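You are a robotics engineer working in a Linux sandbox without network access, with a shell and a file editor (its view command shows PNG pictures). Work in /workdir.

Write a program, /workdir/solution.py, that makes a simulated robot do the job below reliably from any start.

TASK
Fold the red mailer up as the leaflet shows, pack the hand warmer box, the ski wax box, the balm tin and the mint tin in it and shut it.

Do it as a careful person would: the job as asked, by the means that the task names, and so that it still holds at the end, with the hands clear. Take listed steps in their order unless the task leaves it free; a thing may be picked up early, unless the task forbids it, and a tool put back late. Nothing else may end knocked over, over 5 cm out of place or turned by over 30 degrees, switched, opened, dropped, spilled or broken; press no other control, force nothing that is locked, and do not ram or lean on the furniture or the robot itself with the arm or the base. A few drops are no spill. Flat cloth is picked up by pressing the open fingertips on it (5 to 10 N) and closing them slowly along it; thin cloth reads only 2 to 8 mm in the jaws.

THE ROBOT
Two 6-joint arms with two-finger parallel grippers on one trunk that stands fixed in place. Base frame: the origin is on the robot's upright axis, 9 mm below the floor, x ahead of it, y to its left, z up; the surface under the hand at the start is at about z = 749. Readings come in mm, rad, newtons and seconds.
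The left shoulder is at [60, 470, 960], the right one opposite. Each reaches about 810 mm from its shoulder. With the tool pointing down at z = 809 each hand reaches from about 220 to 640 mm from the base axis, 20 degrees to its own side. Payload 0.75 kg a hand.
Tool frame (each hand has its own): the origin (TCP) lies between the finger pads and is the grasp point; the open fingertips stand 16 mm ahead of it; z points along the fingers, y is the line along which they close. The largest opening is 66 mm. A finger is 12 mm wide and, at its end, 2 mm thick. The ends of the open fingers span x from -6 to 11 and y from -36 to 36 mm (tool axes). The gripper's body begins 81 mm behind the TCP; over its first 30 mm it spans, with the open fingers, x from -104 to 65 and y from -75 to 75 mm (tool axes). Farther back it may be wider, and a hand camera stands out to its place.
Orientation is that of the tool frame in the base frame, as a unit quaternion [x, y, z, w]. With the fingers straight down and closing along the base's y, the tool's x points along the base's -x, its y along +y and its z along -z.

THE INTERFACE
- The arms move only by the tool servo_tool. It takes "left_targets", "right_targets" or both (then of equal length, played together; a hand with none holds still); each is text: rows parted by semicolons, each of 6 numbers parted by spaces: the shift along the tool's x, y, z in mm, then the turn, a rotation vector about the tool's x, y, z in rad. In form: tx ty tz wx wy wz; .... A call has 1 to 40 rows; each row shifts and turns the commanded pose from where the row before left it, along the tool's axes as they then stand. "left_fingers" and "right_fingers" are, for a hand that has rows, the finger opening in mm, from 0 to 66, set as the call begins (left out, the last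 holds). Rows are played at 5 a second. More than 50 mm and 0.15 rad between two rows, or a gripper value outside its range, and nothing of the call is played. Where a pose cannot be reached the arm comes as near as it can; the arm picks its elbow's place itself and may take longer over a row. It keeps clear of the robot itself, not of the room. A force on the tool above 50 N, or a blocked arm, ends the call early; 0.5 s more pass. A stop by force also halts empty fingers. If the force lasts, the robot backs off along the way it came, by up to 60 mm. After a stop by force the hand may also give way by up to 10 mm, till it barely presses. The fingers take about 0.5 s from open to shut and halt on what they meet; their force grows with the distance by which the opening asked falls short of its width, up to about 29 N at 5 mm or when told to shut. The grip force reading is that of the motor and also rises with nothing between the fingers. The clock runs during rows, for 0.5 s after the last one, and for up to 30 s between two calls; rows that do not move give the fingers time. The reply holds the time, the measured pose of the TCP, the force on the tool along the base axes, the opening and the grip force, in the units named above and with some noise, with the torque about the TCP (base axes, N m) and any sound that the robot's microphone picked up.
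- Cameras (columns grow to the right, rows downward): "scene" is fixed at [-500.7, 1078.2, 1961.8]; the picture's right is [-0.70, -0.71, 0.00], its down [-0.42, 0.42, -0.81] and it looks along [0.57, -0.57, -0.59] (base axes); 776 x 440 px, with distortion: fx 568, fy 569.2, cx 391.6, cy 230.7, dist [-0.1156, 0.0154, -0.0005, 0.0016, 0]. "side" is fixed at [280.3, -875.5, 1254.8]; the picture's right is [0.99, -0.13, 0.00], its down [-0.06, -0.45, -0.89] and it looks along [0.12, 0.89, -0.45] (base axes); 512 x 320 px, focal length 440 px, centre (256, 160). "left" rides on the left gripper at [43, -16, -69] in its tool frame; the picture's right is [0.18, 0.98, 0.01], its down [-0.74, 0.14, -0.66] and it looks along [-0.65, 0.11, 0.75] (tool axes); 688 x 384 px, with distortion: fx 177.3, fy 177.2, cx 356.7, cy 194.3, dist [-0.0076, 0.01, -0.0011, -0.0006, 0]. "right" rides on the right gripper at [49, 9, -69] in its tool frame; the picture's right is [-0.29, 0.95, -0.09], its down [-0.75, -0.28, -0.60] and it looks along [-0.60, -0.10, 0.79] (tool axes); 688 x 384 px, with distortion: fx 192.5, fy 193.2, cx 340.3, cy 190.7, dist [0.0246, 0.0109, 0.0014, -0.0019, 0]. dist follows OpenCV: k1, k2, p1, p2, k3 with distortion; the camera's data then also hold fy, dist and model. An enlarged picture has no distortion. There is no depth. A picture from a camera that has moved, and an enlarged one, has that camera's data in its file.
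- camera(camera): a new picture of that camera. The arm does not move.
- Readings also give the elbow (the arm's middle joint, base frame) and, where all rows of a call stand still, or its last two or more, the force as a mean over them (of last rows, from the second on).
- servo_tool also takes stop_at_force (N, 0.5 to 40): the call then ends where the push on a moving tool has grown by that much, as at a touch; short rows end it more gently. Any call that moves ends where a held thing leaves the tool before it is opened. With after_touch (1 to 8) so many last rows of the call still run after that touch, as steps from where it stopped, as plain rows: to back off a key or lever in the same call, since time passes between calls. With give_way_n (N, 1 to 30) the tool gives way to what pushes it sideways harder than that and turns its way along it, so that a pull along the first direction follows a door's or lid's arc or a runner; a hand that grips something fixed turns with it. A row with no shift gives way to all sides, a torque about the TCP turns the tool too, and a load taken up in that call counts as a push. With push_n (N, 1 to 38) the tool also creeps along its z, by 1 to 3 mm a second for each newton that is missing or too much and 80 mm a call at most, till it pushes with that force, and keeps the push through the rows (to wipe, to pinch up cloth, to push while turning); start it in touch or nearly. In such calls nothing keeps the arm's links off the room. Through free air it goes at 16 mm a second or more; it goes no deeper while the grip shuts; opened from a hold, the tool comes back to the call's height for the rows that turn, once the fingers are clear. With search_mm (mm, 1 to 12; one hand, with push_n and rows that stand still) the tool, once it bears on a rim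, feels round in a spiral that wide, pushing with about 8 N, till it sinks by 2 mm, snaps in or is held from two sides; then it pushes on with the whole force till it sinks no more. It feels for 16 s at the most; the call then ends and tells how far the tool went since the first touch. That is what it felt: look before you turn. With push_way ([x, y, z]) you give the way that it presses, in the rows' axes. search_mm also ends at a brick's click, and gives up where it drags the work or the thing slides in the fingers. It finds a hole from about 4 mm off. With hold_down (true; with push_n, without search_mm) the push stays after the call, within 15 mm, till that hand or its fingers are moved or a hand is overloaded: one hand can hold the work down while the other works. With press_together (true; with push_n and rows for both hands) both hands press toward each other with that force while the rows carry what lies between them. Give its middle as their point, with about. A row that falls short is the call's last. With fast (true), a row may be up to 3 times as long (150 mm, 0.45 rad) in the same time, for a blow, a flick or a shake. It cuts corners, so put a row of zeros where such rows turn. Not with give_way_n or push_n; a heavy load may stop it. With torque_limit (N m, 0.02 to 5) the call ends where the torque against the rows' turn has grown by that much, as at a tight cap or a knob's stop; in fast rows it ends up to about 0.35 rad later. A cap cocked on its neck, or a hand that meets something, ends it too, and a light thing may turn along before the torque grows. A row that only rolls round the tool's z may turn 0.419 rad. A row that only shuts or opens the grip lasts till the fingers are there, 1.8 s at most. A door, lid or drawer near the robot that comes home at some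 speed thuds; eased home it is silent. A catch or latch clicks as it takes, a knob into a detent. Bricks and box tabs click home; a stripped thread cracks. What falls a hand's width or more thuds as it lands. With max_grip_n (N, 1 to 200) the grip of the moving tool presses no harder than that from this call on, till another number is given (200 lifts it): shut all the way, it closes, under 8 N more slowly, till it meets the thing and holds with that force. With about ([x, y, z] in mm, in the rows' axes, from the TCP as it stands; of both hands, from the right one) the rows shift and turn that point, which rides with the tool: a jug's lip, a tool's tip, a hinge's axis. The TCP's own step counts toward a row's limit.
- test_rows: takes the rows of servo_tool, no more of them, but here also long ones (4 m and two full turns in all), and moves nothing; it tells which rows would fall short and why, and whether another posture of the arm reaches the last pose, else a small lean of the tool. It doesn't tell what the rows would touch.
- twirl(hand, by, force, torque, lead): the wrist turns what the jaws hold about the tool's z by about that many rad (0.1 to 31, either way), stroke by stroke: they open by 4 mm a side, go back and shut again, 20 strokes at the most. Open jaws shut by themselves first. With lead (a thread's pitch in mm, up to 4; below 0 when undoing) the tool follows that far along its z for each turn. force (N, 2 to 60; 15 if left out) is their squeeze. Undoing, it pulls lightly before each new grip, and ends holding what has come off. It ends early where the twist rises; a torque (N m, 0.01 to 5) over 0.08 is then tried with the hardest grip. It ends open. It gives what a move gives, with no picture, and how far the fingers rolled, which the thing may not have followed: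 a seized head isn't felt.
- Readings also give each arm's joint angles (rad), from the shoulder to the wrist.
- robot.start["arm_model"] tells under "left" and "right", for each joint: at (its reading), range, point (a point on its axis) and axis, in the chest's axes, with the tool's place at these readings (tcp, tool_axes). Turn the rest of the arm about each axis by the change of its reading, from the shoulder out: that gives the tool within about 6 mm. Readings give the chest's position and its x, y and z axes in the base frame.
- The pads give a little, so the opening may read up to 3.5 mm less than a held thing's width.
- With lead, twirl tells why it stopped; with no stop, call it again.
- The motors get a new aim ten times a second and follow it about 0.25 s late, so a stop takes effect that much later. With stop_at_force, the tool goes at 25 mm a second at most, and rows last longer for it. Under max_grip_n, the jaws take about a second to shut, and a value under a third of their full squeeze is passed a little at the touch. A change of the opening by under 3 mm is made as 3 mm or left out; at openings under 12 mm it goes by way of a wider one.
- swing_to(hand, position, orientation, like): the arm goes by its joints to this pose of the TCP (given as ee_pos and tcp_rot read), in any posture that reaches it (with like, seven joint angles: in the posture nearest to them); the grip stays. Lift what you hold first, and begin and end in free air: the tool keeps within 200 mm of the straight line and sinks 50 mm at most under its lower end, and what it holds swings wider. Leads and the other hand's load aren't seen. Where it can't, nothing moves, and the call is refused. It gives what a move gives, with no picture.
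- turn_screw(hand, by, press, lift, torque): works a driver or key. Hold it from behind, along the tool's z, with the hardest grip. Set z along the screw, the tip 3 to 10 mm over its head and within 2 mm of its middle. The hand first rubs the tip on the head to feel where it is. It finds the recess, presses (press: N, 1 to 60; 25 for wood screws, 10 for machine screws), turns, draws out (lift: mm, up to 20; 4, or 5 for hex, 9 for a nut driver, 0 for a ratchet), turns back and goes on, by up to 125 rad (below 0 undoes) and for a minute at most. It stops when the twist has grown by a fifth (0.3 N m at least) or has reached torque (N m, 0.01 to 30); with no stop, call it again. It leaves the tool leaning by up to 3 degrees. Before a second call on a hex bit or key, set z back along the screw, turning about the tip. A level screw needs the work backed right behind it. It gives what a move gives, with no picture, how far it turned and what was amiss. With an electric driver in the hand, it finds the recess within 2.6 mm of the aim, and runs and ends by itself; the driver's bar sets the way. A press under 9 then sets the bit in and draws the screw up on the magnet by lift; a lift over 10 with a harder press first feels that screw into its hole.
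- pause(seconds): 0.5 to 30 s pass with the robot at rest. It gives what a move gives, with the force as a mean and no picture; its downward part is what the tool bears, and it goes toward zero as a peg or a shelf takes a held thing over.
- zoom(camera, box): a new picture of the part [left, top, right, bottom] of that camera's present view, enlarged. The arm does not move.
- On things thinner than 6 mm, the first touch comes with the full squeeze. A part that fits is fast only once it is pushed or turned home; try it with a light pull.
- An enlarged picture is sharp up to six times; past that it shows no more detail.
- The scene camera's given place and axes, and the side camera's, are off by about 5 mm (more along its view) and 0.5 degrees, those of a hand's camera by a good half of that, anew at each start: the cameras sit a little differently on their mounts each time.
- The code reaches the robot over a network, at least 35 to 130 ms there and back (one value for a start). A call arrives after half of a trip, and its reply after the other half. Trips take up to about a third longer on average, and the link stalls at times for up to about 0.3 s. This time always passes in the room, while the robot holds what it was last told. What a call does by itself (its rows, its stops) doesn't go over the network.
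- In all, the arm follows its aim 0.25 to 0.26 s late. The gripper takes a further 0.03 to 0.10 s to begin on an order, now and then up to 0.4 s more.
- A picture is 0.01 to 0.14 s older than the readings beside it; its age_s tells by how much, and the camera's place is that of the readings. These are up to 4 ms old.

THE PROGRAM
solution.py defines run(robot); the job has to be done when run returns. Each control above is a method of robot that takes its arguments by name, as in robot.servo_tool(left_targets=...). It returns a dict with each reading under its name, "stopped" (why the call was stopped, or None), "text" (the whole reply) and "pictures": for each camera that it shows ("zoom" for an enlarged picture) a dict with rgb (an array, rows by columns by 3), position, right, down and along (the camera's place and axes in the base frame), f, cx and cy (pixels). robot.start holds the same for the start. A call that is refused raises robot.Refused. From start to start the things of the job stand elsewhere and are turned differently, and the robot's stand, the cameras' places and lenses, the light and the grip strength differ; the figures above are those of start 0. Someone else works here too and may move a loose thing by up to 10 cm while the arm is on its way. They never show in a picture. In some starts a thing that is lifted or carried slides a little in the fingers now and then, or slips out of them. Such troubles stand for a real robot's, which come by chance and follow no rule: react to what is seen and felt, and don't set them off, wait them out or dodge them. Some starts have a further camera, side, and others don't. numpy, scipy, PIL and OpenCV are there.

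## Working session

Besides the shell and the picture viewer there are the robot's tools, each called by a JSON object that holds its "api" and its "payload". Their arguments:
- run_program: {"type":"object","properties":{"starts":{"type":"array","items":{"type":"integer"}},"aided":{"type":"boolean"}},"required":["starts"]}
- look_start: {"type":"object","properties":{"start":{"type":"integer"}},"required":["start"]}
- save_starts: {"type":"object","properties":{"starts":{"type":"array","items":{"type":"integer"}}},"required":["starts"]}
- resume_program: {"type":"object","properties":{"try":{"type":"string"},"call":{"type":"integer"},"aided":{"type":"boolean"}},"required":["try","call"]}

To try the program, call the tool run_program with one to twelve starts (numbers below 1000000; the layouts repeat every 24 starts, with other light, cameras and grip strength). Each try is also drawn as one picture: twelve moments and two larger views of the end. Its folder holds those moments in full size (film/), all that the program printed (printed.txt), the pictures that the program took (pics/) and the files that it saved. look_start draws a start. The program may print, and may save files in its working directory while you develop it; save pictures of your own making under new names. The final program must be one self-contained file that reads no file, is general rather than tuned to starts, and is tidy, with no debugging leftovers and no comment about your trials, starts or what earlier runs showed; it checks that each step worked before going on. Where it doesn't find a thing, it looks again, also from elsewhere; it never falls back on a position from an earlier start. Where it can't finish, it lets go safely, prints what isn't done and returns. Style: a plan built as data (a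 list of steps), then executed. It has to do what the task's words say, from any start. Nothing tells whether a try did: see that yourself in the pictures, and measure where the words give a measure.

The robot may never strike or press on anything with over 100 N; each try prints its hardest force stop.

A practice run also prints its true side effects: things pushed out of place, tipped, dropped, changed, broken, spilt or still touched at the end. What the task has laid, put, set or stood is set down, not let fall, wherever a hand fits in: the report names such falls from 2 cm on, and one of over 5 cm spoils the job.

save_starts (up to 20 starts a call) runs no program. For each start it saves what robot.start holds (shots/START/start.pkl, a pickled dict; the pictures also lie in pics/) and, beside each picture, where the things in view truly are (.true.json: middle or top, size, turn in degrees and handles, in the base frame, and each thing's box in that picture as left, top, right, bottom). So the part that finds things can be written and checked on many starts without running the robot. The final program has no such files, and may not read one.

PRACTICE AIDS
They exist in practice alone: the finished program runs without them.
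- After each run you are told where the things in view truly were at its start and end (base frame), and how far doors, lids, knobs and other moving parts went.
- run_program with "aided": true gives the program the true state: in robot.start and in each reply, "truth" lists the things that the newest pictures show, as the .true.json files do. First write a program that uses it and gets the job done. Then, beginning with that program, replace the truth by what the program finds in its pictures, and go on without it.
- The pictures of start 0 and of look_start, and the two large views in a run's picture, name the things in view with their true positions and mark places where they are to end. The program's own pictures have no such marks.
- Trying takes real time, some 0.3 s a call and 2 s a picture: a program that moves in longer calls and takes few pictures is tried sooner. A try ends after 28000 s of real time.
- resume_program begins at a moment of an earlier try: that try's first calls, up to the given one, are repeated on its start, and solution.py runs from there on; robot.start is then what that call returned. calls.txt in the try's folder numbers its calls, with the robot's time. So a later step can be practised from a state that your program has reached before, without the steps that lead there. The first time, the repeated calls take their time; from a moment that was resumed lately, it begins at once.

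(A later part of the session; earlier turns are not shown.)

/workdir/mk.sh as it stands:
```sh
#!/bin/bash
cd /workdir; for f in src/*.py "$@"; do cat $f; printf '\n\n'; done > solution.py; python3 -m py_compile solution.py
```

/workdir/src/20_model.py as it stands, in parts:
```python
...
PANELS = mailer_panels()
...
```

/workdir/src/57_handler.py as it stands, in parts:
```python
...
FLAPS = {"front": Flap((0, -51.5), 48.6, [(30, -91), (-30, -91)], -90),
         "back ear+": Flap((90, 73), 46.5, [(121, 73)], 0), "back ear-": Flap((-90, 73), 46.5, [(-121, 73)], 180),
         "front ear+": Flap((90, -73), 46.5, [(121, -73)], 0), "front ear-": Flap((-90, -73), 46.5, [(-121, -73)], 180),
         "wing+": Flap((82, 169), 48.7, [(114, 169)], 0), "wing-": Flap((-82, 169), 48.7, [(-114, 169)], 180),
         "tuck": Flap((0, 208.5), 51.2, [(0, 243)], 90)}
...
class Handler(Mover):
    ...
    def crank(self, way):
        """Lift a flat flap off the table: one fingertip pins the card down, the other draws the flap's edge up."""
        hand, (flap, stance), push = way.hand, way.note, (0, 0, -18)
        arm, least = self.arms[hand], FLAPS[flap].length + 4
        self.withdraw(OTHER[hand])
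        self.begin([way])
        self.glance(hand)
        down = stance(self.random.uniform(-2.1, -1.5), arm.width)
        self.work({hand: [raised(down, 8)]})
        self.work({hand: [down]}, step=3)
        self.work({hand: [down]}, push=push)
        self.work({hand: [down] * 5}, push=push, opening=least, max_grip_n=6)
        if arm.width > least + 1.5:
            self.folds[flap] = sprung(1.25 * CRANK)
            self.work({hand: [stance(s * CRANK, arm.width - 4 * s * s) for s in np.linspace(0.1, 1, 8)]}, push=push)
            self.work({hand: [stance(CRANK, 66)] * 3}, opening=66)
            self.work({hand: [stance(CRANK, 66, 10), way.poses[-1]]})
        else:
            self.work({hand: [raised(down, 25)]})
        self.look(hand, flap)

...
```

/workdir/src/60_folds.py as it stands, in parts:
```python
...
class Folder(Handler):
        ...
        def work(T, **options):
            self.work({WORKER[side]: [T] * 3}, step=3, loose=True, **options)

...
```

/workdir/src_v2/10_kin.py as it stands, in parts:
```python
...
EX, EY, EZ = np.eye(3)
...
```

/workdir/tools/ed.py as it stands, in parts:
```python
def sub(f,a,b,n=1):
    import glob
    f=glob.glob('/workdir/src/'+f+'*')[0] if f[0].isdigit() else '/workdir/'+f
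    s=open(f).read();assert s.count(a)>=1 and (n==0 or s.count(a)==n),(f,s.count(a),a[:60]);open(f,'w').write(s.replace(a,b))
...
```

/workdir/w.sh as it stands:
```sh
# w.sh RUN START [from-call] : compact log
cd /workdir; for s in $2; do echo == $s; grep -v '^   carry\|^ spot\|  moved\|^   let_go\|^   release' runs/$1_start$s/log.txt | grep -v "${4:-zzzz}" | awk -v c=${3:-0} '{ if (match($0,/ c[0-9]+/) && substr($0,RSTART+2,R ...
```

{"api": "run_program", "payload": {"starts": [3,8,14,16], "aided": true}}

```text
start 3: the program ran to its end; ended at 470 s after 264 calls; force stops 0; side effects: none; picture: runs/059_start3/film.png
truly, at the start (base frame, mm): red mailer middle [483.0, 46.0, 751.0], turned 85.0 degrees; hand warmer box middle [420.0, -251.0, 758.0], turned 152.0 degrees; red mailer inside top [479.0, 47.0, 753.0], turned 85.0 degrees; ski wax box middle [417.0, 305.0, 758.0], turned 141.0 degrees; balm tin middle [361.0, 265.0, 759.0], turned -19.0 degrees; mint tin middle [317.0, -225.0, 758.0], turned -15.0 degrees; red mailer right back ear middle [415.0, 166.0, 751.0], turned to 0.0 degrees (shut 90.0, open 0.0); red mailer right lid wing middle [334.0, 164.0, 751.0], turned to 0.0 degrees (shut 90.0, open 0.0); red mailer right outer wall middle [494.0, 168.0, 751.0], turned to -0.0 degrees (shut 90.0, open 0.0); red mailer right wall top middle [498.0, 200.0, 751.0], turned to -0.0 degrees (shut 90.0, open 0.0); red mailer back wall middle [403.0, 54.0, 751.0], turned to -0.0 degrees (shut 90.0, open 0.0); red mailer lid middle [324.0, 61.0, 751.0], turned to -0.0 degrees (shut 90.0, open 0.0); red mailer right inner wall middle [500.0, 232.0, 751.0], turned to -0.0 degrees (shut 90.0, open 0.0); red mailer tuck flap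 middle [249.0, 68.0, 751.0], turned to -0.0 degrees (shut 90.0, open 0.0); red mailer left lid wing middle [314.0, -41.0, 751.0], turned to 0.0 degrees (shut 90.0, open 0.0); red mailer left back ear middle [394.0, -58.0, 751.0], turned to 0.0 degrees (shut 90.0, open 0.0)
truly, at the end (base frame, mm): red mailer middle [485.0, 51.0, 751.0], turned 84.0 degrees; hand warmer box middle [420.0, -251.0, 758.0], turned 152.0 degrees; red mailer inside top [481.0, 51.0, 753.0], turned 84.0 degrees; ski wax box middle [417.0, 305.0, 758.0], turned 141.0 degrees; balm tin middle [361.0, 265.0, 759.0], turned -19.0 degrees; mint tin middle [317.0, -225.0, 758.0], turned -15.0 degrees; red mailer left lid wing middle [314.0, -34.0, 755.0], turned to 9.5 degrees (shut 90.0, open 0.0); red mailer left back ear middle [393.0, -52.0, 751.0], turned to 0.1 degrees (shut 90.0, open 0.0); red mailer lid middle [326.0, 68.0, 751.0], turned to 0.0 degrees (shut 90.0, open 0.0); red mailer tuck flap middle [251.0, 77.0, 751.0], turned to -0.0 degrees (shut 90.0, open 0.0); red mailer back wall middle [404.0, 60.0, 751.0], turned to -0.0 degrees (shut 90.0, open 0.0); red mailer left outer wall middle [471.0, -71.0, 751.0], turned to 0.0 degrees (shut 90.0, open 0.0); red mailer left wall top middle [467.0, -103.0, 751.0], turned to -0.0 degrees (shut 90.0, open 0.0); red mailer left inner wall middle [464.0, -135.0, 751.0], turned to -0.0 degrees (shut 90.0, open 0.0); red mailer right lid wing middle [337.0, 169.0, 759.0], turned to 22.7 degrees (shut 90.0, open 0.0); red mailer right back ear middle [418.0, 169.0, 760.0], turned to 22.2 degrees (shut 90.0, open 0.0)
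truly, parts that move: red mailer right back ear turns from 90 (shut) to 0 (open) degrees: 0 at the start, 0 to 51.3 on the way, 22.2 at the end; red mailer right lid wing turns from 90 (shut) to 0 (open) degrees: 0 at the start, 0 to 52.1 on the way, 22.7 at the end; red mailer right outer wall turns from 90 (shut) to 0 (open) degrees: -0 at the start, -0 to 0.1 on the way, 0.1 at the end; red mailer right wall top turns from 90 (shut) to 0 (open) degrees: -0 at the start, -0 to -0 on the way, -0 at the end; red mailer back wall turns from 90 (shut) to 0 (open) degrees: -0 at the start, -0.1 to -0 on the way, -0 at the end; red mailer lid turns from 90 (shut) to 0 (open) degrees: -0 at the start, -0 to -0 on the way, 0 at the end; red mailer right inner wall turns from 90 (shut) to 0 (open) degrees: -0 at the start, -0 to -0 on the way, -0 at the end; red mailer tuck flap turns from 90 (shut) to 0 (open) degrees: -0 at the start, -0 to -0 on the way, -0 at the end

start 8: the program ran to its end; ended at 492 s after 274 calls; force stops 0; side effects: none; picture: runs/059_start8/film.png
truly, at the start (base frame, mm): red mailer middle [418.0, 45.0, 733.0], turned 154.0 degrees; hand warmer box middle [248.0, 269.0, 741.0], turned -88.0 degrees; red mailer inside top [416.0, 42.0, 735.0], turned 154.0 degrees; ski wax box middle [503.0, -327.0, 741.0], turned 179.0 degrees; balm tin middle [425.0, 207.0, 741.0], turned -140.0 degrees; mint tin middle [333.0, -374.0, 740.0], turned -142.0 degrees; red mailer tuck flap middle [314.0, -165.0, 733.0], turned to -0.0 degrees (shut 90.0, open 0.0); red mailer right front ear middle [352.0, 166.0, 733.0], turned to -0.0 degrees (shut 90.0, open 0.0); red mailer left lid wing middle [439.0, -144.0, 733.0],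 turned to 0.0 degrees (shut 90.0, open 0.0); red mailer lid middle [347.0, -98.0, 733.0], turned to -0.0 degrees (shut 90.0, open 0.0); red mailer front wall middle [454.0, 117.0, 733.0], turned to 0.0 degrees (shut 90.0, open 0.0); red mailer right outer wall middle [308.0, 100.0, 733.0], turned to -0.0 degrees (shut 90.0, open 0.0); red mailer right wall top middle [279.0, 114.0, 733.0], turned to -0.0 degrees (shut 90.0, open 0.0); red mailer right inner wall middle [251.0, 128.0, 733.0], turned to -0.0 degrees (shut 90.0, open 0.0); red mailer left back ear middle [484.0, -75.0, 733.0], turned to 0.0 degrees (shut 90.0, open 0.0); red mailer back wall middle [382.0, -27.0, 733.0], turned to -0.0 degrees (shut 90.0, open 0.0)
truly, at the end (base frame, mm): red mailer middle [459.0, 32.0, 733.0], turned 153.0 degrees; hand warmer box middle [248.0, 269.0, 741.0], turned -88.0 degrees; red mailer inside top [457.0, 29.0, 735.0], turned 153.0 degrees; ski wax box middle [503.0, -327.0, 741.0], turned 179.0 degrees; balm tin middle [425.0, 207.0, 741.0], turned -140.0 degrees; mint tin middle [333.0, -374.0, 740.0], turned -142.0 degrees; red mailer tuck flap middle [354.0, -176.0, 742.0], turned to 20.7 degrees (shut 90.0, open 0.0); red mailer lid middle [387.0, -110.0, 733.0], turned to -0.0 degrees (shut 90.0, open 0.0); red mailer right lid wing middle [296.0, -65.0, 741.0], turned to 21.6 degrees (shut 90.0, open 0.0); red mailer left lid wing middle [479.0, -157.0, 734.0], turned to 2.3 degrees (shut 90.0, open 0.0); red mailer back wall middle [422.0, -40.0, 733.0], turned to -0.0 degrees (shut 90.0, open 0.0); red mailer right back ear middle [324.0, 11.0, 741.0], turned to 20.5 degrees (shut 90.0, open 0.0); red mailer left back ear middle [524.0, -89.0, 733.0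], turned to 0.1 degrees (shut 90.0, open 0.0); red mailer right outer wall middle [349.0, 87.0, 733.0], turned to 0.0 degrees (shut 90.0, open 0.0); red mailer left outer wall middle [568.0, -22.0, 733.0], turned to 0.0 degrees (shut 90.0, open 0.0); red mailer right wall top middle [320.0, 102.0, 733.0], turned to -0.0 degrees (shut 90.0, open 0.0)
truly, parts that move: red mailer tuck flap turns from 90 (shut) to 0 (open) degrees: -0 at the start, -0 to 48.3 on the way, 20.7 at the end; red mailer right front ear turns from 90 (shut) to 0 (open) degrees: -0 at the start, -0 to -0 on the way, 0 at the end; red mailer left lid wing turns from 90 (shut) to 0 (open) degrees: 0 at the start, 0 to 2.3 on the way, 2.3 at the end; red mailer lid turns from 90 (shut) to 0 (open) degrees: -0 at the start, -0 to 0.2 on the way, -0 at the end; red mailer front wall turns from 90 (shut) to 0 (open) degrees: 0 at the start, 0 to 0 on the way, -0 at the end; red mailer right outer wall turns from 90 (shut) to 0 (open) degrees: -0 at the start, -0 to 0.1 on the way, 0 at the end; red mailer right wall top turns from 90 (shut) to 0 (open) degrees: -0 at the start, -0 to -0 on the way, -0 at the end; red mailer right inner wall turns from 90 (shut) to 0 (open) degrees: -0 at the start, -0 to -0 on the way, -0 at the end

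start 14: the program ran to its end; ended at 520 s after 297 calls; force stops 0; side effects: none; picture: runs/059_start14/film.png
truly, at the start (base frame, mm): red mailer middle [357.0, 6.0, 735.0], turned -93.0 degrees; hand warmer box middle [453.0, -316.0, 741.0], turned -24.0 degrees; red mailer inside top [361.0, 6.0, 736.0], turned -93.0 degrees; ski wax box middle [340.0, -300.0, 742.0], turned 87.0 degrees; balm tin middle [326.0, 293.0, 742.0], turned -116.0 degrees; mint tin middle [445.0, 304.0, 742.0], turned -64.0 degrees; red mailer left wall top middle [364.0, 161.0, 735.0], turned to -0.0 degrees (shut 90.0, open 0.0); red mailer left outer wall middle [363.0, 128.0, 735.0], turned to -0.0 degrees (shut 90.0, open 0.0); red mailer left inner wall middle [366.0, 192.0, 735.0], turned to -0.0 degrees (shut 90.0, open 0.0); red mailer left back ear middle [441.0, 115.0, 735.0], turned to 0.0 degrees (shut 90.0, open 0.0); red mailer left front ear middle [283.0, 122.0, 735.0], turned to -0.0 degrees (shut 90.0, open 0.0); red mailer left lid wing middle [521.0, 102.0, 735.0], turned to 0.0 degrees (shut 90.0, open 0.0); red mailer back wall middle [438.0, 2.0, 735.0], turned to -0.0 degrees (shut 90.0, open 0.0); red mailer front wall middle [277.0, 10.0, 735.0], turned to 0.0 degrees (shut 90.0, open 0.0); red mailer lid middle [516.0, -1.0, 735.0], turned to -0.0 degrees (shut 90.0, open 0.0); red mailer right front ear middle [273.0, -103.0, 735.0], turned to -0.0 degrees (shut 90.0, open 0.0)
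truly, at the end (base frame, mm): red mailer middle [375.0, 0.0, 735.0], turned -92.0 degrees; hand warmer box middle [453.0, -316.0, 741.0], turned -24.0 degrees; red mailer inside top [379.0, 0.0, 736.0], turned -92.0 degrees; ski wax box middle [340.0, -300.0, 742.0], turned 87.0 degrees; balm tin middle [326.0, 293.0, 742.0], turned -116.0 degrees; mint tin middle [445.0, 304.0, 742.0], turned -64.0 degrees; red mailer left front ear middle [299.0, 113.0, 743.0], turned to 22.5 degrees (shut 90.0, open 0.0); red mailer left outer wall middle [379.0, 123.0, 735.0], turned to 0.1 degrees (shut 90.0, open 0.0); red mailer left wall top middle [380.0, 155.0, 735.0], turned to -0.0 degrees (shut 90.0, open 0.0); red mailer front wall middle [295.0, 3.0, 735.0], turned to -0.0 degrees (shut 90.0, open 0.0); red mailer left inner wall middle [381.0, 186.0, 735.0], turned to -0.0 degrees (shut 90.0, open 0.0); red mailer left back ear middle [457.0, 110.0, 735.0], turned to 0.0 degrees (shut 90.0, open 0.0); red mailer back wall middle [455.0, -2.0, 735.0], turned to -0.0 degrees (shut 90.0, open 0.0); red mailer right front ear middle [292.0, -108.0, 743.0], turned to 22.1 degrees (shut 90.0, open 0.0); red mailer left lid wing middle [538.0, 98.0, 735.0], turned to 0.0 degrees (shut 90.0, open 0.0); red mailer right outer wall middle [371.0, -122.0, 735.0], turned to 0.0 degrees (shut 90.0, open 0.0)
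truly, parts that move: red mailer left wall top turns from 90 (shut) to 0 (open) degrees: -0 at the start, -0 to -0 on the way, -0 at the end; red mailer left outer wall turns from 90 (shut) to 0 (open) degrees: -0 at the start, -0 to 0.1 on the way, 0.1 at the end; red mailer left inner wall turns from 90 (shut) to 0 (open) degrees: -0 at the start, -0 to -0 on the way, -0 at the end; red mailer left back ear turns from 90 (shut) to 0 (open) degrees: 0 at the start, 0 to 0 on the way, 0 at the end; red mailer left front ear turns from 90 (shut) to 0 (open) degrees: -0 at the start, -0 to 50.1 on the way, 22.5 at the end; red mailer left lid wing turns from 90 (shut) to 0 (open) degrees: 0 at the start, 0 to 0 on the way, 0 at the end; red mailer back wall turns from 90 (shut) to 0 (open) degrees: -0 at the start, -0 to -0 on the way, -0 at the end; red mailer front wall turns from 90 (shut) to 0 (open) degrees: 0 at the start, 0 to 0 on the way, -0 at the end

start 16: the program ran to its end; ended at 312 s after 187 calls; force stops 0; side effects: none; picture: runs/059_start16/film.png
truly, at the start (base frame, mm): red mailer middle [315.0, -32.0, 733.0], turned -66.0 degrees; hand warmer box middle [335.0, 385.0, 740.0], turned -29.0 degrees; red mailer inside top [319.0, -31.0, 735.0], turned -66.0 degrees; ski wax box middle [444.0, -364.0, 741.0], turned -51.0 degrees; balm tin middle [597.0, -126.0, 740.0], turned -103.0 degrees; mint tin middle [362.0, 194.0, 740.0], turned 164.0 degrees; red mailer right outer wall middle [365.0, -144.0, 733.0], turned to -0.0 degrees (shut 90.0, open 0.0); red mailer right front ear middle [289.0, -167.0, 733.0], turned to -0.0 degrees (shut 90.0, open 0.0); red mailer right wall top middle [379.0, -173.0, 733.0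], turned to -0.0 degrees (shut 90.0, open 0.0); red mailer right back ear middle [433.0, -102.0, 733.0], turned to 0.0 degrees (shut 90.0, open 0.0); red mailer front wall middle [242.0, -65.0, 733.0], turned to 0.0 degrees (shut 90.0, open 0.0); red mailer right inner wall middle [392.0, -202.0, 733.0], turned to -0.0 degrees (shut 90.0, open 0.0); red mailer back wall middle [389.0, 1.0, 733.0], turned to -0.0 degrees (shut 90.0, open 0.0); red mailer right lid wing middle [503.0, -61.0, 733.0], turned to 0.0 degrees (shut 90.0, open 0.0); red mailer lid middle [461.0, 33.0, 733.0], turned to -0.0 degrees (shut 90.0, open 0.0); red mailer left outer wall middle [265.0, 80.0, 733.0], turned to -0.0 degrees (shut 90.0, open 0.0)
truly, at the end (base frame, mm): red mailer middle [316.0, -32.0, 733.0], turned -66.0 degrees; hand warmer box middle [335.0, 385.0, 740.0], turned -29.0 degrees; red mailer inside top [319.0, -30.0, 735.0], turned -66.0 degrees; ski wax box middle [444.0, -364.0, 741.0], turned -51.0 degrees; balm tin middle [597.0, -126.0, 740.0], turned -103.0 degrees; mint tin middle [362.0, 194.0, 740.0], turned 164.0 degrees; red mailer right front ear middle [289.0, -165.0, 741.0], turned to 21.5 degrees (shut 90.0, open 0.0); red mailer right outer wall middle [366.0, -144.0, 733.0], turned to 0.0 degrees (shut 90.0, open 0.0); red mailer right wall top middle [379.0, -173.0, 733.0], turned to -0.0 degrees (shut 90.0, open 0.0); red mailer front wall middle [243.0, -65.0, 733.0], turned to -0.0 degrees (shut 90.0, open 0.0); red mailer right inner wall middle [392.0, -202.0, 733.0], turned to -0.0 degrees (shut 90.0, open 0.0); red mailer right back ear middle [434.0, -102.0, 733.0], turned to 0.0 degrees (shut 90.0, open 0.0); red mailer back wall middle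 [389.0, 1.0, 733.0], turned to 0.0 degrees (shut 90.0, open 0.0); red mailer left front ear middle [198.0, 38.0, 733.0], turned to 0.0 degrees (shut 90.0, open 0.0); red mailer right lid wing middle [504.0, -60.0, 733.0], turned to 0.0 degrees (shut 90.0, open 0.0); red mailer left outer wall middle [266.0, 80.0, 733.0], turned to 0.0 degrees (shut 90.0, open 0.0)
truly, parts that move: red mailer right outer wall turns from 90 (shut) to 0 (open) degrees: -0 at the start, -0 to -0 on the way, 0 at the end; red mailer right front ear turns from 90 (shut) to 0 (open) degrees: -0 at the start, -0 to 50.6 on the way, 21.5 at the end; red mailer right wall top turns from 90 (shut) to 0 (open) degrees: -0 at the start, -0 to -0 on the way, -0 at the end; red mailer right back ear turns from 90 (shut) to 0 (open) degrees: 0 at the start, 0 to 0 on the way, 0 at the end; red mailer front wall turns from 90 (shut) to 0 (open) degrees: 0 at the start, 0 to 0 on the way, -0 at the end; red mailer right inner wall turns from 90 (shut) to 0 (open) degrees: -0 at the start, -0 to -0 on the way, -0 at the end; red mailer back wall turns from 90 (shut) to 0 (open) degrees: -0 at the start, -0 to -0 on the way, 0 at the end; red mailer right lid wing turns from 90 (shut) to 0 (open) degrees: 0 at the start, 0 to 0 on the way, 0 at the end
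```

```bash
cd /workdir && for s in 3 8 14 16; do echo == $s; grep '^T\|##\|TEXT' runs/059_start$s/log.txt | sed 's/push //; s/grip //; s/top //'; done
```

```text
== 3
T back ear+ l dip -2.8/-2.8/-2.5 22 13 8: w 14.7 10.4  fold 13 rest 0 d(0 0 0)
T back ear+ l dip -2.2/-2.3/-2.4 22 13 8: w 16.3 13.6  fold 13 rest 0 d(-1 1 0)
T back ear+ l dip -1.6/-1.7/-2.1 22 13 8: w 13.2 12.8  fold 13 rest 0 d(0 0 0)
T back ear+ l dip -1.0/-1.4/-1.5 22 13 8: w 14.3 13.6  fold 12 rest 0 d(0 0 0)
T back ear+ l dip -0.4/-0.7/-1.1 22 13 8: w 14.0 13.6  fold 11 rest 0 d(0 0 0)
T back ear+ l dip -1.6/-1.7/-2.2 22 9 8: w 13.6 12.8  fold 13 rest 0 d(1 0 0)
T back ear+ l dip -1.6/-1.9/-2.1 12 9 8: w 14.7 14.3  fold 13 rest 0 d(0 0 0)
T back ear+ l dip -1.6/-1.8/-2.1 30 18 8: w 14.7 14.0  fold 13 rest 0 d(-1 -0 0)
T back ear+ l dip -1.6/-1.9/-2.1 22 25 8: w 13.2 10.8  fold 13 rest 0 d(0 0 0)
T back ear+ l dip -1.6/-1.8/-2.1 22 13 40: w 14.0 5.4  fold 51 rest 22 d(1 0 0)
T wing+ l dip -2.8/-2.5/-2.5 22 13 8: w 11.8 9.4  fold 13 rest 1 d(-2 -0 1)
T wing+ l dip -2.2/-2.2/-2.3 22 13 8: w 15.7 4.3  fold 1 rest 1 d(-1 -0 -0)
T wing+ l dip -1.6/-1.8/-2.2 22 13 8: w 9.8 9.0  fold 14 rest 1 d(0 0 -0)
T wing+ l dip -1.0/-1.1/-1.7 22 13 8: w 11.0 10.6  fold 13 rest 1 d(0 0 -0)
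T wing+ l dip -0.4/-0.8/-1.2 22 13 8: w 11.0 10.2  fold 12 rest 1 d(0 0 -0)
T wing+ l dip -1.6/-1.7/-2.2 22 9 8: w 9.4 9.0  fold 14 rest 1 d(0 0 -0)
T wing+ l dip -1.6/-1.6/-2.1 12 9 8: w 10.2 9.4  fold 14 rest 1 d(0 0 -0)
T wing+ l dip -1.6/-1.8/-2.4 30 18 8: w 10.2 9.4  fold 13 rest 1 d(0 0 -0)
T wing+ l dip -1.6/-1.8/-2.2 22 25 8: w 10.6 7.1  fold 14 rest 1 d(0 0 -0)
T wing+ l dip -1.6/-1.6/-2.2 22 13 40: w 9.4 5.1  fold 52 rest 23 d(0 0 -0)
T wing- l dip -1.6/-1.5/-1.9 22 13 40: w 12.9 0.8  fold 10 rest 10 d(-2 1 -0)
== 8
T back ear+ r dip -2.8/-2.7/-2.6 22 13 8: w 9.3 8.5  fold 13 rest 0 d(5 0 -0)
T back ear+ r dip -2.2/-2.2/-2.4 22 13 8: w 14.0 3.4  fold 0 rest 0 d(6 -1 -0)
T back ear+ r dip -1.6/-2.0/-2.3 22 13 8: w 13.6 4.6  fold 11 rest 0 d(11 -0 -0)
T back ear+ r dip -1.0/-1.5/-1.8 22 13 8: w 14.0 13.6  fold 12 rest 0 d(-1 4 -0)
T back ear+ r dip -0.4/-0.9/-1.1 22 13 8: w 14.3 13.6  fold 11 rest 0 d(-1 -4 -1)
T back ear+ r dip -1.6/-2.1/-2.2 22 9 8: w 15.9 15.5  fold 13 rest 0 d(-1 0 0)
T back ear+ r dip -1.6/-2.1/-2.1 12 9 8: w 15.5 13.2  fold 13 rest 0 d(0 0 0)
T back ear+ r dip -1.6/-2.1/-2.3 30 18 8: w 15.1 14.3  fold 13 rest 0 d(-0 1 0)
T back ear+ r dip -1.6/-2.1/-2.3 22 25 8: w 14.0 7.7  fold 12 rest 0 d(3 -6 0)
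T back ear+ r dip -1.6/-2.1/-2.3 22 13 40: w 13.2 4.6  fold 50 rest 20 d(3 0 0)
T wing+ r dip -2.8/-2.8/-2.6 22 13 8: w 6.3 5.5  fold 12 rest 0 d(7 -0 0)
T wing+ r dip -2.2/-2.2/-2.3 22 13 8: w 12.1 11.8  fold 13 rest 0 d(-0 1 0)
T wing+ r dip -1.6/-1.9/-2.0 22 13 8: w 12.1 11.4  fold 12 rest 0 d(0 2 0)
T wing+ r dip -1.0/-1.4/-1.6 22 13 8: w 10.6 10.2  fold 12 rest 0 d(0 1 0)
T wing+ r dip -0.4/-0.8/-0.8 22 13 8: w 9.4 5.1  fold 0 rest 0 d(3 3 0)
T wing+ r dip -1.6/-1.9/-2.1 22 9 8: w 11.4 11.0  fold 13 rest 0 d(0 1 0)
T wing+ r dip -1.6/-1.9/-2.2 12 9 8: w 12.5 12.1  fold 13 rest 0 d(0 0 0)
T wing+ r dip -1.6/-2.0/-2.3 30 18 8: w 13.7 12.9  fold 13 rest 0 d(-1 -2 1)
T wing+ r dip -1.6/-2.0/-2.3 22 25 8: w 9.8 6.3  fold 12 rest 0 d(4 -0 -1)
T wing+ r dip -1.6/-2.0/-2.1 22 13 40: w 9.4 4.7  fold 50 rest 22 d(1 4 0)
T wing- r dip -1.6/-1.6/-2.0 22 13 40: w 13.3 2.0  fold 2 rest 2 d(2 1 1)
T tuck r dip -1.6/-2.2/-2.1 22 13 40: w 10.0 4.6  fold 48 rest 21 d(2 1 1)
== 14
T front ear+ r dip -2.8/-2.8/-3.0 22 13 8: w 12.4 11.5  fold 14 rest 0 d(3 -1 -1)
T front ear+ r dip -2.2/-2.7/-2.8 22 13 8: w 14.5 13.8  fold 14 rest 0 d(0 -1 1)
T front ear+ r dip -1.6/-1.9/-2.3 22 13 8: w 13.3 12.6  fold 13 rest 0 d(1 0 -0)
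T front ear+ r dip -1.0/-1.5/-1.8 22 13 8: w 12.6 12.2  fold 12 rest 0 d(2 -2 -1)
T front ear+ r dip -0.4/-0.9/-1.2 22 13 8: w 11.5 10.8  fold 12 rest 0 d(3 0 -0)
T front ear+ r dip -1.6/-2.0/-2.3 22 9 8: w 14.0 13.3  fold 14 rest 0 d(2 -1 -0)
T front ear+ r dip -1.6/-2.0/-2.5 12 9 8: w 13.5 12.6  fold 13 rest 0 d(1 0 -1)
T front ear+ r dip -1.6/-2.2/-2.3 30 18 8: w 13.8 13.1  fold 13 rest 0 d(-1 -1 0)
T front ear+ r dip -1.6/-2.0/-2.4 22 25 8: w 11.0 8.0  fold 13 rest 0 d(5 -1 0)
T front ear+ r dip -1.6/-2.0/-2.3 22 13 40: w 13.1 5.7  fold 52 rest 22 d(4 -1 0)
T front ear- l dip -2.8/-2.6/-2.5 22 13 8: w 11.5 10.3  fold 13 rest 0 d(-6 -1 0)
T front ear- l dip -2.2/-2.4/-2.4 22 13 8: w 15.8 14.9  fold 14 rest 0 d(-1 -1 0)
T front ear- l dip -1.6/-1.7/-2.0 22 13 8: w 12.6 11.9  fold 13 rest 0 d(-4 -2 0)
T front ear- l dip -1.0/-0.9/-1.3 22 13 8: w 14.0 13.3  fold 13 rest 0 d(-3 -1 0)
T front ear- l dip -0.4/-0.6/-0.9 22 13 8: w 15.4 14.7  fold 12 rest 0 d(-1 -0 1)
T front ear- l dip -1.6/-1.9/-2.1 22 9 8: w 15.4 14.5  fold 13 rest 0 d(-1 -1 -0)
T front ear- l dip -1.6/-2.1/-2.2 12 9 8: w 14.2 13.5  fold 13 rest 0 d(0 -1 -0)
T front ear- l dip -1.6/-1.8/-2.0 30 18 8: w 14.0 13.1  fold 13 rest 0 d(1 1 -0)
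T front ear- l dip -1.6/-1.6/-1.8 22 25 8: w 10.5 9.6  fold 12 rest 0 d(-6 -2 -0)
T front ear- l dip -1.6/-1.7/-2.0 22 13 40: w 16.1 5.0  fold 50 rest 22 d(-5 -2 -0)
== 16
T front ear+ r dip -2.8/-2.6/-2.5 22 13 8: w 14.4 11.3  fold 14 rest 0 d(-1 -1 -0)
T front ear+ r dip -2.2/-2.2/-2.5 22 13 8: w 15.0 14.2  fold 14 rest 0 d(0 0 -0)
T front ear+ r dip -1.6/-1.6/-2.1 22 13 8: w 15.0 14.4  fold 13 rest 0 d(0 0 -0)
T front ear+ r dip -1.0/-1.1/-1.3 22 13 8: w 15.0 14.4  fold 12 rest 0 d(0 0 -0)
T front ear+ r dip -0.4/-0.5/-0.7 22 13 8: w 15.2 14.6  fold 12 rest 0 d(0 0 -0)
T front ear+ r dip -1.6/-1.8/-2.0 22 9 8: w 14.8 14.2  fold 13 rest 0 d(0 0 -0)
T front ear+ r dip -1.6/-1.8/-2.0 12 9 8: w 15.0 14.2  fold 14 rest 0 d(0 0 -0)
T front ear+ r dip -1.6/-1.8/-2.2 30 18 8: w 14.8 14.2  fold 13 rest 0 d(0 0 -0)
T front ear+ r dip -1.6/-1.9/-2.2 22 25 8: w 15.0 7.5  fold 12 rest 0 d(1 -0 -0)
T front ear+ r dip -1.6/-1.8/-2.1 22 13 40: w 14.0 4.9  fold 51 rest 22 d(0 0 -0)
```

```bash
cd /workdir && cat tools/ed.py
python3 - <<'E'
import sys;sys.path.insert(0,'tools')
from ed import *
sub('57','''        hand, (flap, stance), push = way.hand, way.note, (0, 0, -18)
        arm, least = self.arms[hand], FLAPS[flap].length + 4
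''','''        hand, (flap, stance) = way.hand, way.note
        arm, least = self.arms[hand], FLAPS[flap].length + 3
        push = self.box[:3, :3] @ np.cross(PANELS[flap][2], EZ) * 3 - 22 * EZ
''')
sub('57','uniform(-2.1, -1.5)','uniform(-1.6, -1.0)')
sub('57','self.work({hand: [down]}, push=push)','self.work({hand: [down]}, push=push * EZ)')
sub('57','max_grip_n=6','max_grip_n=10')
sub('57','arm.width - 4 * s * s','arm.width - 6 * s * s')
E
echo "STOP_AFTER=3" > /tmp/o.py; ./mk.sh exp/dev3.py /tmp/o.py
```

```text
def sub(f,a,b,n=1):
    import glob
    f=glob.glob('/workdir/src/'+f+'*')[0] if f[0].isdigit() else '/workdir/'+f
    s=open(f).read();assert s.count(a)>=1 and (n==0 or s.count(a)==n),(f,s.count(a),a[:60]);open(f,'w').write(s.replace(a,b))
def cut(f,a,b,new=''):
    import glob
    f=glob.glob('/workdir/src/'+f+'*')[0];s=open(f).read();i=s.index(a);j=s.index(b,i) if b else len(s);open(f,'w').write(s[:i]+new+s[j:])
```

{"api": "run_program", "payload": {"starts": [3,8,14,16], "aided": true}}

```text
start 3: the program ran to its end; ended at 1571 s after 920 calls; force stops 2, the hardest at 50 N; side effects: none; picture: runs/060_start3/film.png
truly, at the start (base frame, mm): red mailer middle [483.0, 46.0, 751.0], turned 85.0 degrees; hand warmer box middle [420.0, -251.0, 758.0], turned 152.0 degrees; red mailer inside top [479.0, 47.0, 753.0], turned 85.0 degrees; ski wax box middle [417.0, 305.0, 758.0], turned 141.0 degrees; balm tin middle [361.0, 265.0, 759.0], turned -19.0 degrees; mint tin middle [317.0, -225.0, 758.0], turned -15.0 degrees; red mailer right back ear middle [415.0, 166.0, 751.0], turned to 0.0 degrees (shut 90.0, open 0.0); red mailer right lid wing middle [334.0, 164.0, 751.0], turned to 0.0 degrees (shut 90.0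, open 0.0); red mailer right outer wall middle [494.0, 168.0, 751.0], turned to -0.0 degrees (shut 90.0, open 0.0); red mailer right wall top middle [498.0, 200.0, 751.0], turned to -0.0 degrees (shut 90.0, open 0.0); red mailer back wall middle [403.0, 54.0, 751.0], turned to -0.0 degrees (shut 90.0, open 0.0); red mailer lid middle [324.0, 61.0, 751.0], turned to -0.0 degrees (shut 90.0, open 0.0); red mailer right inner wall middle [500.0, 232.0, 751.0], turned to -0.0 degrees (shut 90.0, open 0.0); red mailer tuck flap middle [249.0, 68.0, 751.0], turned to -0.0 degrees (shut 90.0, open 0.0); red mailer left lid wing middle [314.0, -41.0, 751.0], turned to 0.0 degrees (shut 90.0, open 0.0); red mailer left back ear middle [394.0, -58.0, 751.0], turned to 0.0 degrees (shut 90.0, open 0.0)
truly, at the end (base frame, mm): red mailer middle [395.0, -6.0, 751.0], turned -96.0 degrees; hand warmer box middle [397.0, -410.0, 758.0], turned 0.0 degrees; red mailer inside top [399.0, -7.0, 753.0], turned -96.0 degrees; ski wax box middle [440.0, 413.0, 758.0], turned 180.0 degrees; balm tin middle [540.0, 414.0, 759.0], turned -38.0 degrees; mint tin middle [298.0, -411.0, 758.0], turned 0.0 degrees; red mailer right wall top middle [381.0, -134.0, 801.0], turned to 40.8 degrees (shut 90.0, open 0.0); red mailer left inner wall middle [416.0, 179.0, 753.0], turned to 0.3 degrees (shut 90.0, open 0.0); red mailer right inner wall middle [384.0, -107.0, 812.0], turned to 70.1 degrees (shut 90.0, open 0.0); red mailer right lid wing middle [482.0, -120.0, 849.0], turned to -6.8 degrees (shut 90.0, open 0.0); red mailer left wall top middle [412.0, 147.0, 752.0], turned to 0.5 degrees (shut 90.0, open 0.0); red mailer right outer wall middle [383.0, -117.0, 775.0], turned to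 52.9 degrees (shut 90.0, open 0.0); red mailer right front ear middle [352.0, -96.0, 782.0], turned to 80.5 degrees (shut 90.0, open 0.0); red mailer left front ear middle [372.0, 94.0, 782.0], turned to 71.6 degrees (shut 90.0, open 0.0); red mailer right back ear middle [429.0, -95.0, 785.0], turned to 103.3 degrees (shut 90.0, open 0.0); red mailer left outer wall middle [409.0, 115.0, 752.0], turned to 0.8 degrees (shut 90.0, open 0.0)
truly, parts that move: red mailer right back ear turns from 90 (shut) to 0 (open) degrees: 0 at the start, 0 to 172 on the way, 103.3 at the end; red mailer right lid wing turns from 90 (shut) to 0 (open) degrees: 0 at the start, -21.3 to 0.3 on the way, -6.8 at the end; red mailer right outer wall turns from 90 (shut) to 0 (open) degrees: -0 at the start, -0.3 to 92.7 on the way, 52.9 at the end; red mailer right wall top turns from 90 (shut) to 0 (open) degrees: -0 at the start, -0 to 73.7 on the way, 40.8 at the end; red mailer back wall turns from 90 (shut) to 0 (open) degrees: -0 at the start, -0.1 to 135.8 on the way, 65.9 at the end; red mailer lid turns from 90 (shut) to 0 (open) degrees: -0 at the start, -1.1 to 1 on the way, -0.8 at the end; red mailer right inner wall turns from 90 (shut) to 0 (open) degrees: -0 at the start, -0.1 to 120.6 on the way, 70.1 at the end; red mailer tuck flap turns from 90 (shut) to 0 (open) degrees: -0 at the start, -0 to -0 on the way, 0 at the end

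start 8: the program ran to its end; ended at 468 s after 308 calls; force stops 0; side effects: none; picture: runs/060_start8/film.png
truly, at the start (base frame, mm): red mailer middle [418.0, 45.0, 733.0], turned 154.0 degrees; hand warmer box middle [248.0, 269.0, 741.0], turned -88.0 degrees; red mailer inside top [416.0, 42.0, 735.0], turned 154.0 degrees; ski wax box middle [503.0, -327.0, 741.0], turned 179.0 degrees; balm tin middle [425.0, 207.0, 741.0], turned -140.0 degrees; mint tin middle [333.0, -374.0, 740.0], turned -142.0 degrees; red mailer tuck flap middle [314.0, -165.0, 733.0], turned to -0.0 degrees (shut 90.0, open 0.0); red mailer right front ear middle [352.0, 166.0, 733.0], turned to -0.0 degrees (shut 90.0, open 0.0); red mailer left lid wing middle [439.0, -144.0, 733.0], turned to 0.0 degrees (shut 90.0, open 0.0); red mailer lid middle [347.0, -98.0, 733.0], turned to -0.0 degrees (shut 90.0, open 0.0); red mailer front wall middle [454.0, 117.0, 733.0], turned to 0.0 degrees (shut 90.0, open 0.0); red mailer right outer wall middle [308.0, 100.0, 733.0], turned to -0.0 degrees (shut 90.0, open 0.0); red mailer right wall top middle [279.0, 114.0, 733.0], turned to -0.0 degrees (shut 90.0, open 0.0); red mailer right inner wall middle [251.0, 128.0, 733.0], turned to -0.0 degrees (shut 90.0, open 0.0); red mailer left back ear middle [484.0, -75.0, 733.0], turned to 0.0 degrees (shut 90.0, open 0.0); red mailer back wall middle [382.0, -27.0, 733.0], turned to -0.0 degrees (shut 90.0, open 0.0)
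truly, at the end (base frame, mm): red mailer middle [422.0, 29.0, 733.0], turned 153.0 degrees; hand warmer box middle [361.0, 412.0, 741.0], turned 0.0 degrees; red mailer inside top [420.0, 26.0, 735.0], turned 153.0 degrees; ski wax box middle [441.0, -408.0, 741.0], turned 180.0 degrees; balm tin middle [261.0, 412.0, 741.0], turned 174.0 degrees; mint tin middle [333.0, -374.0, 740.0], turned -142.0 degrees; leaflet middle [614.0, 323.0, 864.0], turned -67.0 degrees; red mailer tuck flap middle [315.0, -180.0, 733.0], turned to 0.0 degrees (shut 90.0, open 0.0); red mailer right front ear middle [358.0, 151.0, 734.0], turned to 0.1 degrees (shut 90.0, open 0.0); red mailer left lid wing middle [441.0, -160.0, 733.0], turned to 0.0 degrees (shut 90.0, open 0.0); red mailer lid middle [349.0, -113.0, 733.0], turned to -0.0 degrees (shut 90.0, open 0.0); red mailer right inner wall middle [256.0, 114.0, 734.0], turned to 0.0 degrees (shut 90.0, open 0.0); red mailer right wall top middle [284.0, 100.0, 733.0], turned to 0.0 degrees (shut 90.0, open 0.0); red mailer right outer wall middle [313.0, 85.0, 733.0], turned to 0.2 degrees (shut 90.0, open 0.0); red mailer front wall middle [459.0, 101.0, 734.0], turned to 0.9 degrees (shut 90.0, open 0.0); red mailer right lid wing middle [258.0, -66.0, 733.0], turned to 0.0 degrees (shut 90.0, open 0.0)
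truly, parts that move: red mailer tuck flap turns from 90 (shut) to 0 (open) degrees: -0 at the start, -0 to -0 on the way, 0 at the end; red mailer right front ear turns from 90 (shut) to 0 (open) degrees: -0 at the start, -0 to 0.1 on the way, 0.1 at the end; red mailer left lid wing turns from 90 (shut) to 0 (open) degrees: 0 at the start, 0 to 0 on the way, 0 at the end; red mailer lid turns from 90 (shut) to 0 (open) degrees: -0 at the start, -0 to -0 on the way, -0 at the end; red mailer front wall turns from 90 (shut) to 0 (open) degrees: 0 at the start, 0 to 1.3 on the way, 0.9 at the end; red mailer right outer wall turns from 90 (shut) to 0 (open) degrees: -0 at the start, -0 to 0.2 on the way, 0.2 at the end; red mailer right wall top turns from 90 (shut) to 0 (open) degrees: -0 at the start, -0 to -0 on the way, 0 at the end; red mailer right inner wall turns from 90 (shut) to 0 (open) degrees: -0 at the start, -0 to -0 on the way, 0 at the end

start 14: the program ran to its end; ended at 556 s after 365 calls; force stops 0; side effects: none; picture: runs/060_start14/film.png
truly, at the start (base frame, mm): red mailer middle [357.0, 6.0, 735.0], turned -93.0 degrees; hand warmer box middle [453.0, -316.0, 741.0], turned -24.0 degrees; red mailer inside top [361.0, 6.0, 736.0], turned -93.0 degrees; ski wax box middle [340.0, -300.0, 742.0], turned 87.0 degrees; balm tin middle [326.0, 293.0, 742.0], turned -116.0 degrees; mint tin middle [445.0, 304.0, 742.0], turned -64.0 degrees; red mailer left wall top middle [364.0, 161.0, 735.0], turned to -0.0 degrees (shut 90.0, open 0.0); red mailer left outer wall middle [363.0, 128.0, 735.0], turned to -0.0 degrees (shut 90.0, open 0.0); red mailer left inner wall middle [366.0, 192.0, 735.0], turned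 to -0.0 degrees (shut 90.0, open 0.0); red mailer left back ear middle [441.0, 115.0, 735.0], turned to 0.0 degrees (shut 90.0, open 0.0); red mailer left front ear middle [283.0, 122.0, 735.0], turned to -0.0 degrees (shut 90.0, open 0.0); red mailer left lid wing middle [521.0, 102.0, 735.0], turned to 0.0 degrees (shut 90.0, open 0.0); red mailer back wall middle [438.0, 2.0, 735.0], turned to -0.0 degrees (shut 90.0, open 0.0); red mailer front wall middle [277.0, 10.0, 735.0], turned to 0.0 degrees (shut 90.0, open 0.0); red mailer lid middle [516.0, -1.0, 735.0], turned to -0.0 degrees (shut 90.0, open 0.0); red mailer right front ear middle [273.0, -103.0, 735.0], turned to -0.0 degrees (shut 90.0, open 0.0)
truly, at the end (base frame, mm): red mailer middle [377.0, 9.0, 735.0], turned -89.0 degrees; hand warmer box middle [398.0, -411.0, 741.0], turned 0.0 degrees; red mailer inside top [381.0, 9.0, 736.0], turned -89.0 degrees; ski wax box middle [277.0, -411.0, 742.0], turned 0.0 degrees; balm tin middle [295.0, 411.0, 742.0], turned -83.0 degrees; mint tin middle [397.0, 412.0, 742.0], turned 0.0 degrees; red mailer left inner wall middle [375.0, 195.0, 735.0], turned to 0.0 degrees (shut 90.0, open 0.0); red mailer right inner wall middle [380.0, -178.0, 735.0], turned to 0.0 degrees (shut 90.0, open 0.0); red mailer left wall top middle [375.0, 163.0, 735.0], turned to 0.0 degrees (shut 90.0, open 0.0); red mailer right wall top middle [380.0, -146.0, 735.0], turned to 0.0 degrees (shut 90.0, open 0.0); red mailer left outer wall middle [375.0, 131.0, 735.0], turned to 0.2 degrees (shut 90.0, open 0.0); red mailer left front ear middle [297.0, 120.0, 735.0], turned to 0.2 degrees (shut 90.0, open 0.0); red mailer right outer wall middle [379.0, -114.0, 735.0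], turned to 0.2 degrees (shut 90.0, open 0.0); red mailer right front ear middle [300.0, -105.0, 735.0], turned to 0.1 degrees (shut 90.0, open 0.0); red mailer left back ear middle [455.0, 122.0, 735.0], turned to 0.1 degrees (shut 90.0, open 0.0); red mailer right back ear middle [458.0, -103.0, 735.0], turned to 0.1 degrees (shut 90.0, open 0.0)
truly, parts that move: red mailer left wall top turns from 90 (shut) to 0 (open) degrees: -0 at the start, -0 to -0 on the way, 0 at the end; red mailer left outer wall turns from 90 (shut) to 0 (open) degrees: -0 at the start, -0 to 0.3 on the way, 0.2 at the end; red mailer left inner wall turns from 90 (shut) to 0 (open) degrees: -0 at the start, -0 to -0 on the way, 0 at the end; red mailer left back ear turns from 90 (shut) to 0 (open) degrees: 0 at the start, 0 to 0.1 on the way, 0.1 at the end; red mailer left front ear turns from 90 (shut) to 0 (open) degrees: -0 at the start, -0 to 0.2 on the way, 0.2 at the end; red mailer left lid wing turns from 90 (shut) to 0 (open) degrees: 0 at the start, 0 to 0 on the way, 0 at the end; red mailer back wall turns from 90 (shut) to 0 (open) degrees: -0 at the start, -0 to -0 on the way, 0 at the end; red mailer front wall turns from 90 (shut) to 0 (open) degrees: 0 at the start, 0 to 1.2 on the way, 0.9 at the end

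start 16: the program ran to its end; ended at 434 s after 287 calls; force stops 0; side effects: none; picture: runs/060_start16/film.png
truly, at the start (base frame, mm): red mailer middle [315.0, -32.0, 733.0], turned -66.0 degrees; hand warmer box middle [335.0, 385.0, 740.0], turned -29.0 degrees; red mailer inside top [319.0, -31.0, 735.0], turned -66.0 degrees; ski wax box middle [444.0, -364.0, 741.0], turned -51.0 degrees; balm tin middle [597.0, -126.0, 740.0], turned -103.0 degrees; mint tin middle [362.0, 194.0, 740.0], turned 164.0 degrees; red mailer right outer wall middle [365.0, -144.0, 733.0], turned to -0.0 degrees (shut 90.0, open 0.0); red mailer right front ear middle [289.0, -167.0, 733.0], turned to -0.0 degrees (shut 90.0, open 0.0); red mailer right wall top middle [379.0, -173.0, 733.0], turned to -0.0 degrees (shut 90.0, open 0.0); red mailer right back ear middle [433.0, -102.0, 733.0], turned to 0.0 degrees (shut 90.0, open 0.0); red mailer front wall middle [242.0, -65.0, 733.0], turned to 0.0 degrees (shut 90.0, open 0.0); red mailer right inner wall middle [392.0, -202.0, 733.0], turned to -0.0 degrees (shut 90.0, open 0.0); red mailer back wall middle [389.0, 1.0, 733.0], turned to -0.0 degrees (shut 90.0, open 0.0); red mailer right lid wing middle [503.0, -61.0, 733.0], turned to 0.0 degrees (shut 90.0, open 0.0); red mailer lid middle [461.0, 33.0, 733.0], turned to -0.0 degrees (shut 90.0, open 0.0); red mailer left outer wall middle [265.0, 80.0, 733.0], turned to -0.0 degrees (shut 90.0, open 0.0)
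truly, at the end (base frame, mm): red mailer middle [316.0, -32.0, 733.0], turned -66.0 degrees; hand warmer box middle [335.0, 385.0, 740.0], turned -29.0 degrees; red mailer inside top [319.0, -30.0, 735.0], turned -66.0 degrees; ski wax box middle [393.0, -415.0, 741.0], turned 0.0 degrees; balm tin middle [494.0, -415.0, 740.0], turned -117.0 degrees; mint tin middle [465.0, 407.0, 740.0], turned 179.0 degrees; red mailer right inner wall middle [392.0, -202.0, 733.0], turned to -0.0 degrees (shut 90.0, open 0.0); leaflet middle [636.0, 346.0, 864.0], turned -102.0 degrees; red mailer right wall top middle [379.0, -173.0, 733.0], turned to -0.0 degrees (shut 90.0, open 0.0); red mailer right front ear middle [289.0, -167.0, 733.0], turned to 0.0 degrees (shut 90.0, open 0.0); red mailer right outer wall middle [366.0, -144.0, 733.0], turned to 0.0 degrees (shut 90.0, open 0.0); red mailer left inner wall middle [239.0, 138.0, 733.0], turned to -0.0 degrees (shut 90.0, open 0.0); red mailer left lid wing middle [419.0, 128.0, 733.0], turned to 0.0 degrees (shut 90.0, open 0.0); red mailer left back ear middle [342.0, 103.0, 733.0], turned to 0.0 degrees (shut 90.0, open 0.0); red mailer left wall top middle [252.0, 110.0, 733.0], turned to -0.0 degrees (shut 90.0, open 0.0); red mailer right back ear middle [434.0, -102.0, 733.0], turned to 0.0 degrees (shut 90.0, open 0.0)
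truly, parts that move: red mailer right outer wall turns from 90 (shut) to 0 (open) degrees: -0 at the start, -0 to -0 on the way, 0 at the end; red mailer right front ear turns from 90 (shut) to 0 (open) degrees: -0 at the start, -0 to -0 on the way, 0 at the end; red mailer right wall top turns from 90 (shut) to 0 (open) degrees: -0 at the start, -0 to -0 on the way, -0 at the end; red mailer right back ear turns from 90 (shut) to 0 (open) degrees: 0 at the start, 0 to 0 on the way, 0 at the end; red mailer front wall turns from 90 (shut) to 0 (open) degrees: 0 at the start, 0 to 1.2 on the way, 0 at the end; red mailer right inner wall turns from 90 (shut) to 0 (open) degrees: -0 at the start, -0 to -0 on the way, -0 at the end; red mailer back wall turns from 90 (shut) to 0 (open) degrees: -0 at the start, -0 to -0 on the way, -0 at the end; red mailer right lid wing turns from 90 (shut) to 0 (open) degrees: 0 at the start, 0 to 0 on the way, 0 at the end
```

```bash
cd /workdir && ./w.sh 060 "14 16" | head -50; ./w.sh 060 8 | head -12
```

```text
== 14
# cal [3.4 0.3 0.5]
## While trying to clear the middle of the table: the fingers missed the hand warmer box.
## at [('clear_table', 1693), ('park', 1306), ('carry', 1278)] c163
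# recover c176 t262 v46:2 cpu1 (360 7 -93) d(-1 0 0) 
 glance v54 0.00
 crank c240 l e[0.4 -1.7 1. ] w65.5 d(-1 0 0) 
 crank c241 l e[1.2 -2.3 0. ] w65.5 d(-3 -1 -1) 
 crank c242 l e[0.6 -1.2 -1.2] w65.3 d(-3 -1 -1) 
 crank c243 l e[-0.4 2.7 -1.7] w56.4 d(-2 -1 -1) 
 crank c244 l e[-3.9 4.9 -1. ] w49.5 d(3 -8 0) 
 crank c245 l e[-2.8 0.8 0. ] w65.5 d(1 -6 0) 
 crank c246 l e[-1.6 1. -2.6] w65.5 d(1 -6 0) 
# crank c254 t385 v55:2 cpu1 (366 8 -93) d(-1 0 0) F=2
 glance v57 0.00
 crank c258 l e[2.5 -1.5 -0.8] w65.5 d(-1 0 0) 
 crank c259 l e[3.3 -1.1 0.8] w65.5 d(-1 0 0) 
 crank c260 l e[2. -0.7 -1.1] w65.8 d(-1 0 0) 
 crank c261 l e[0.7 1.5 -1.1] w58.9 d(0 0 0) 
 crank c262 l e[-2.7 4.4 -2.2] w49.9 d(4 -4 -1) 
 crank c263 l e[1.1 -0.9 -0.2] w65.8 d(1 -1 -1) 
 crank c264 l e[-0.7 -0.7 -2.2] w65.8 d(1 -1 -1) 
# crank c272 t411 v58:2 cpu1 (368 9 -92) d(0 0 -1) F=1
 glance v60 0.00
 crank c276 l e[0.3 -1.1 0.8] w65.8 d(0 0 -1) 
 crank c277 l e[0.9 -1.3 -0.4] w65.8 d(0 0 -1) 
 crank c278 l e[0.7 -0.4 -0.5] w65.8 d(-1 0 -1) 
 crank c279 l e[-1. 4.8 -0.9] w58.4 d(2 -2 -2) 
 crank c280 l e[-2.5 3.8 -1.9] w49.0 d(4 -4 -2) 
 crank c281 l e[0.1 -0.2 0.3] w66.0 d(1 -3 -2) 
 crank c282 l e[-0.4 0.4 -0.1] w66.0 d(1 -3 -2) 
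# crank c290 t440 v61:2 cpu1 (371 10 -91) d(0 0 -1) F=1
 glance v63 0.00
 crank c294 l e[-1.1 1.1 -0.1] w66.0 d(0 0 -1) 
 crank c295 l e[0.2 -1.1 -0.3] w66.0 d(-1 0 -1) 
 crank c296 l e[0.7 -0.6 -1.3] w66.0 d(-2 -1 -1) 
 crank c297 l e[-0.3 3.2 -1.2] w58.2 d(-1 0 -1) 
 crank c298 l e[-2.1 4.2 -1.1] w49.9 d(1 -5 0) 
 crank c299 l e[1.6 -0.1 -0.1] w66.0 d(-2 -3 0) 
 crank c300 l e[-0.1 2.1 1.1] w66.0 d(-2 -3 0) 
# crank c308 t465 v64:2 cpu1 (374 8 -92) d(0 0 0) F=2
 glance v66 0.00
 crank c312 l e[0.6 0.1 -0.1] w66.0 d(0 0 0) 
 crank c313 l e[2.3 0.4 1.3] w66.0 d(0 0 0) 
 crank c314 l e[0.8 -0.7 -1.6] w66.0 d(0 0 0) 
 crank c315 l e[-0. 3.4 -1.2] w61.6 d(2 -2 -1) 
 crank c316 l e[-4. 6.3 -3.4] w49.0 d(6 -4 -1) 
 crank c317 l e[-1.2 0.1 0.5] w66.0 d(4 0 -1) 
 crank c318 l e[-0.3 -0.3 0.3] w66.0 d(4 0 -1) 
# crank c327 t494 v67:2 cpu1 (375 11 -91) d(1 1 0) F=1
== 8
# cal [-0.1 -0.8 -1.2]
 TEXT ['stopped in row 6 (right hand): the held thing left the tool; the commanded pose is now the measured one']
## While trying to clear the middle of the table: a move was cut short: stopped in row 6 (right hand): the held thing left the tool; the commanded pose is now the measured one.
## at [('clear_table', 1693), ('park', 1306), ('carry', 1280), ('move', 604), ('play', 1930), ('play', 585)] c127
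# recover c136 t200 v35:2 cpu1 (418 44 154) d(0 0 0) 
 glance v40 0.00
 crank c179 l e[-0.1 0.2 0.9] w65.9 d(0 0 0) 
 crank c180 l e[-0.8 -0.2 1.8] w65.9 d(1 0 0) 
 crank c181 l e[-0.5 0. 0.9] w65.9 d(2 0 0) 
 crank c182 l e[1.4 8.5 0.9] w59.7 d(-2 -6 2) 
 crank c183 l e[3.4 11.2 0.3] w49.5 d(-5 -11 1) 
```

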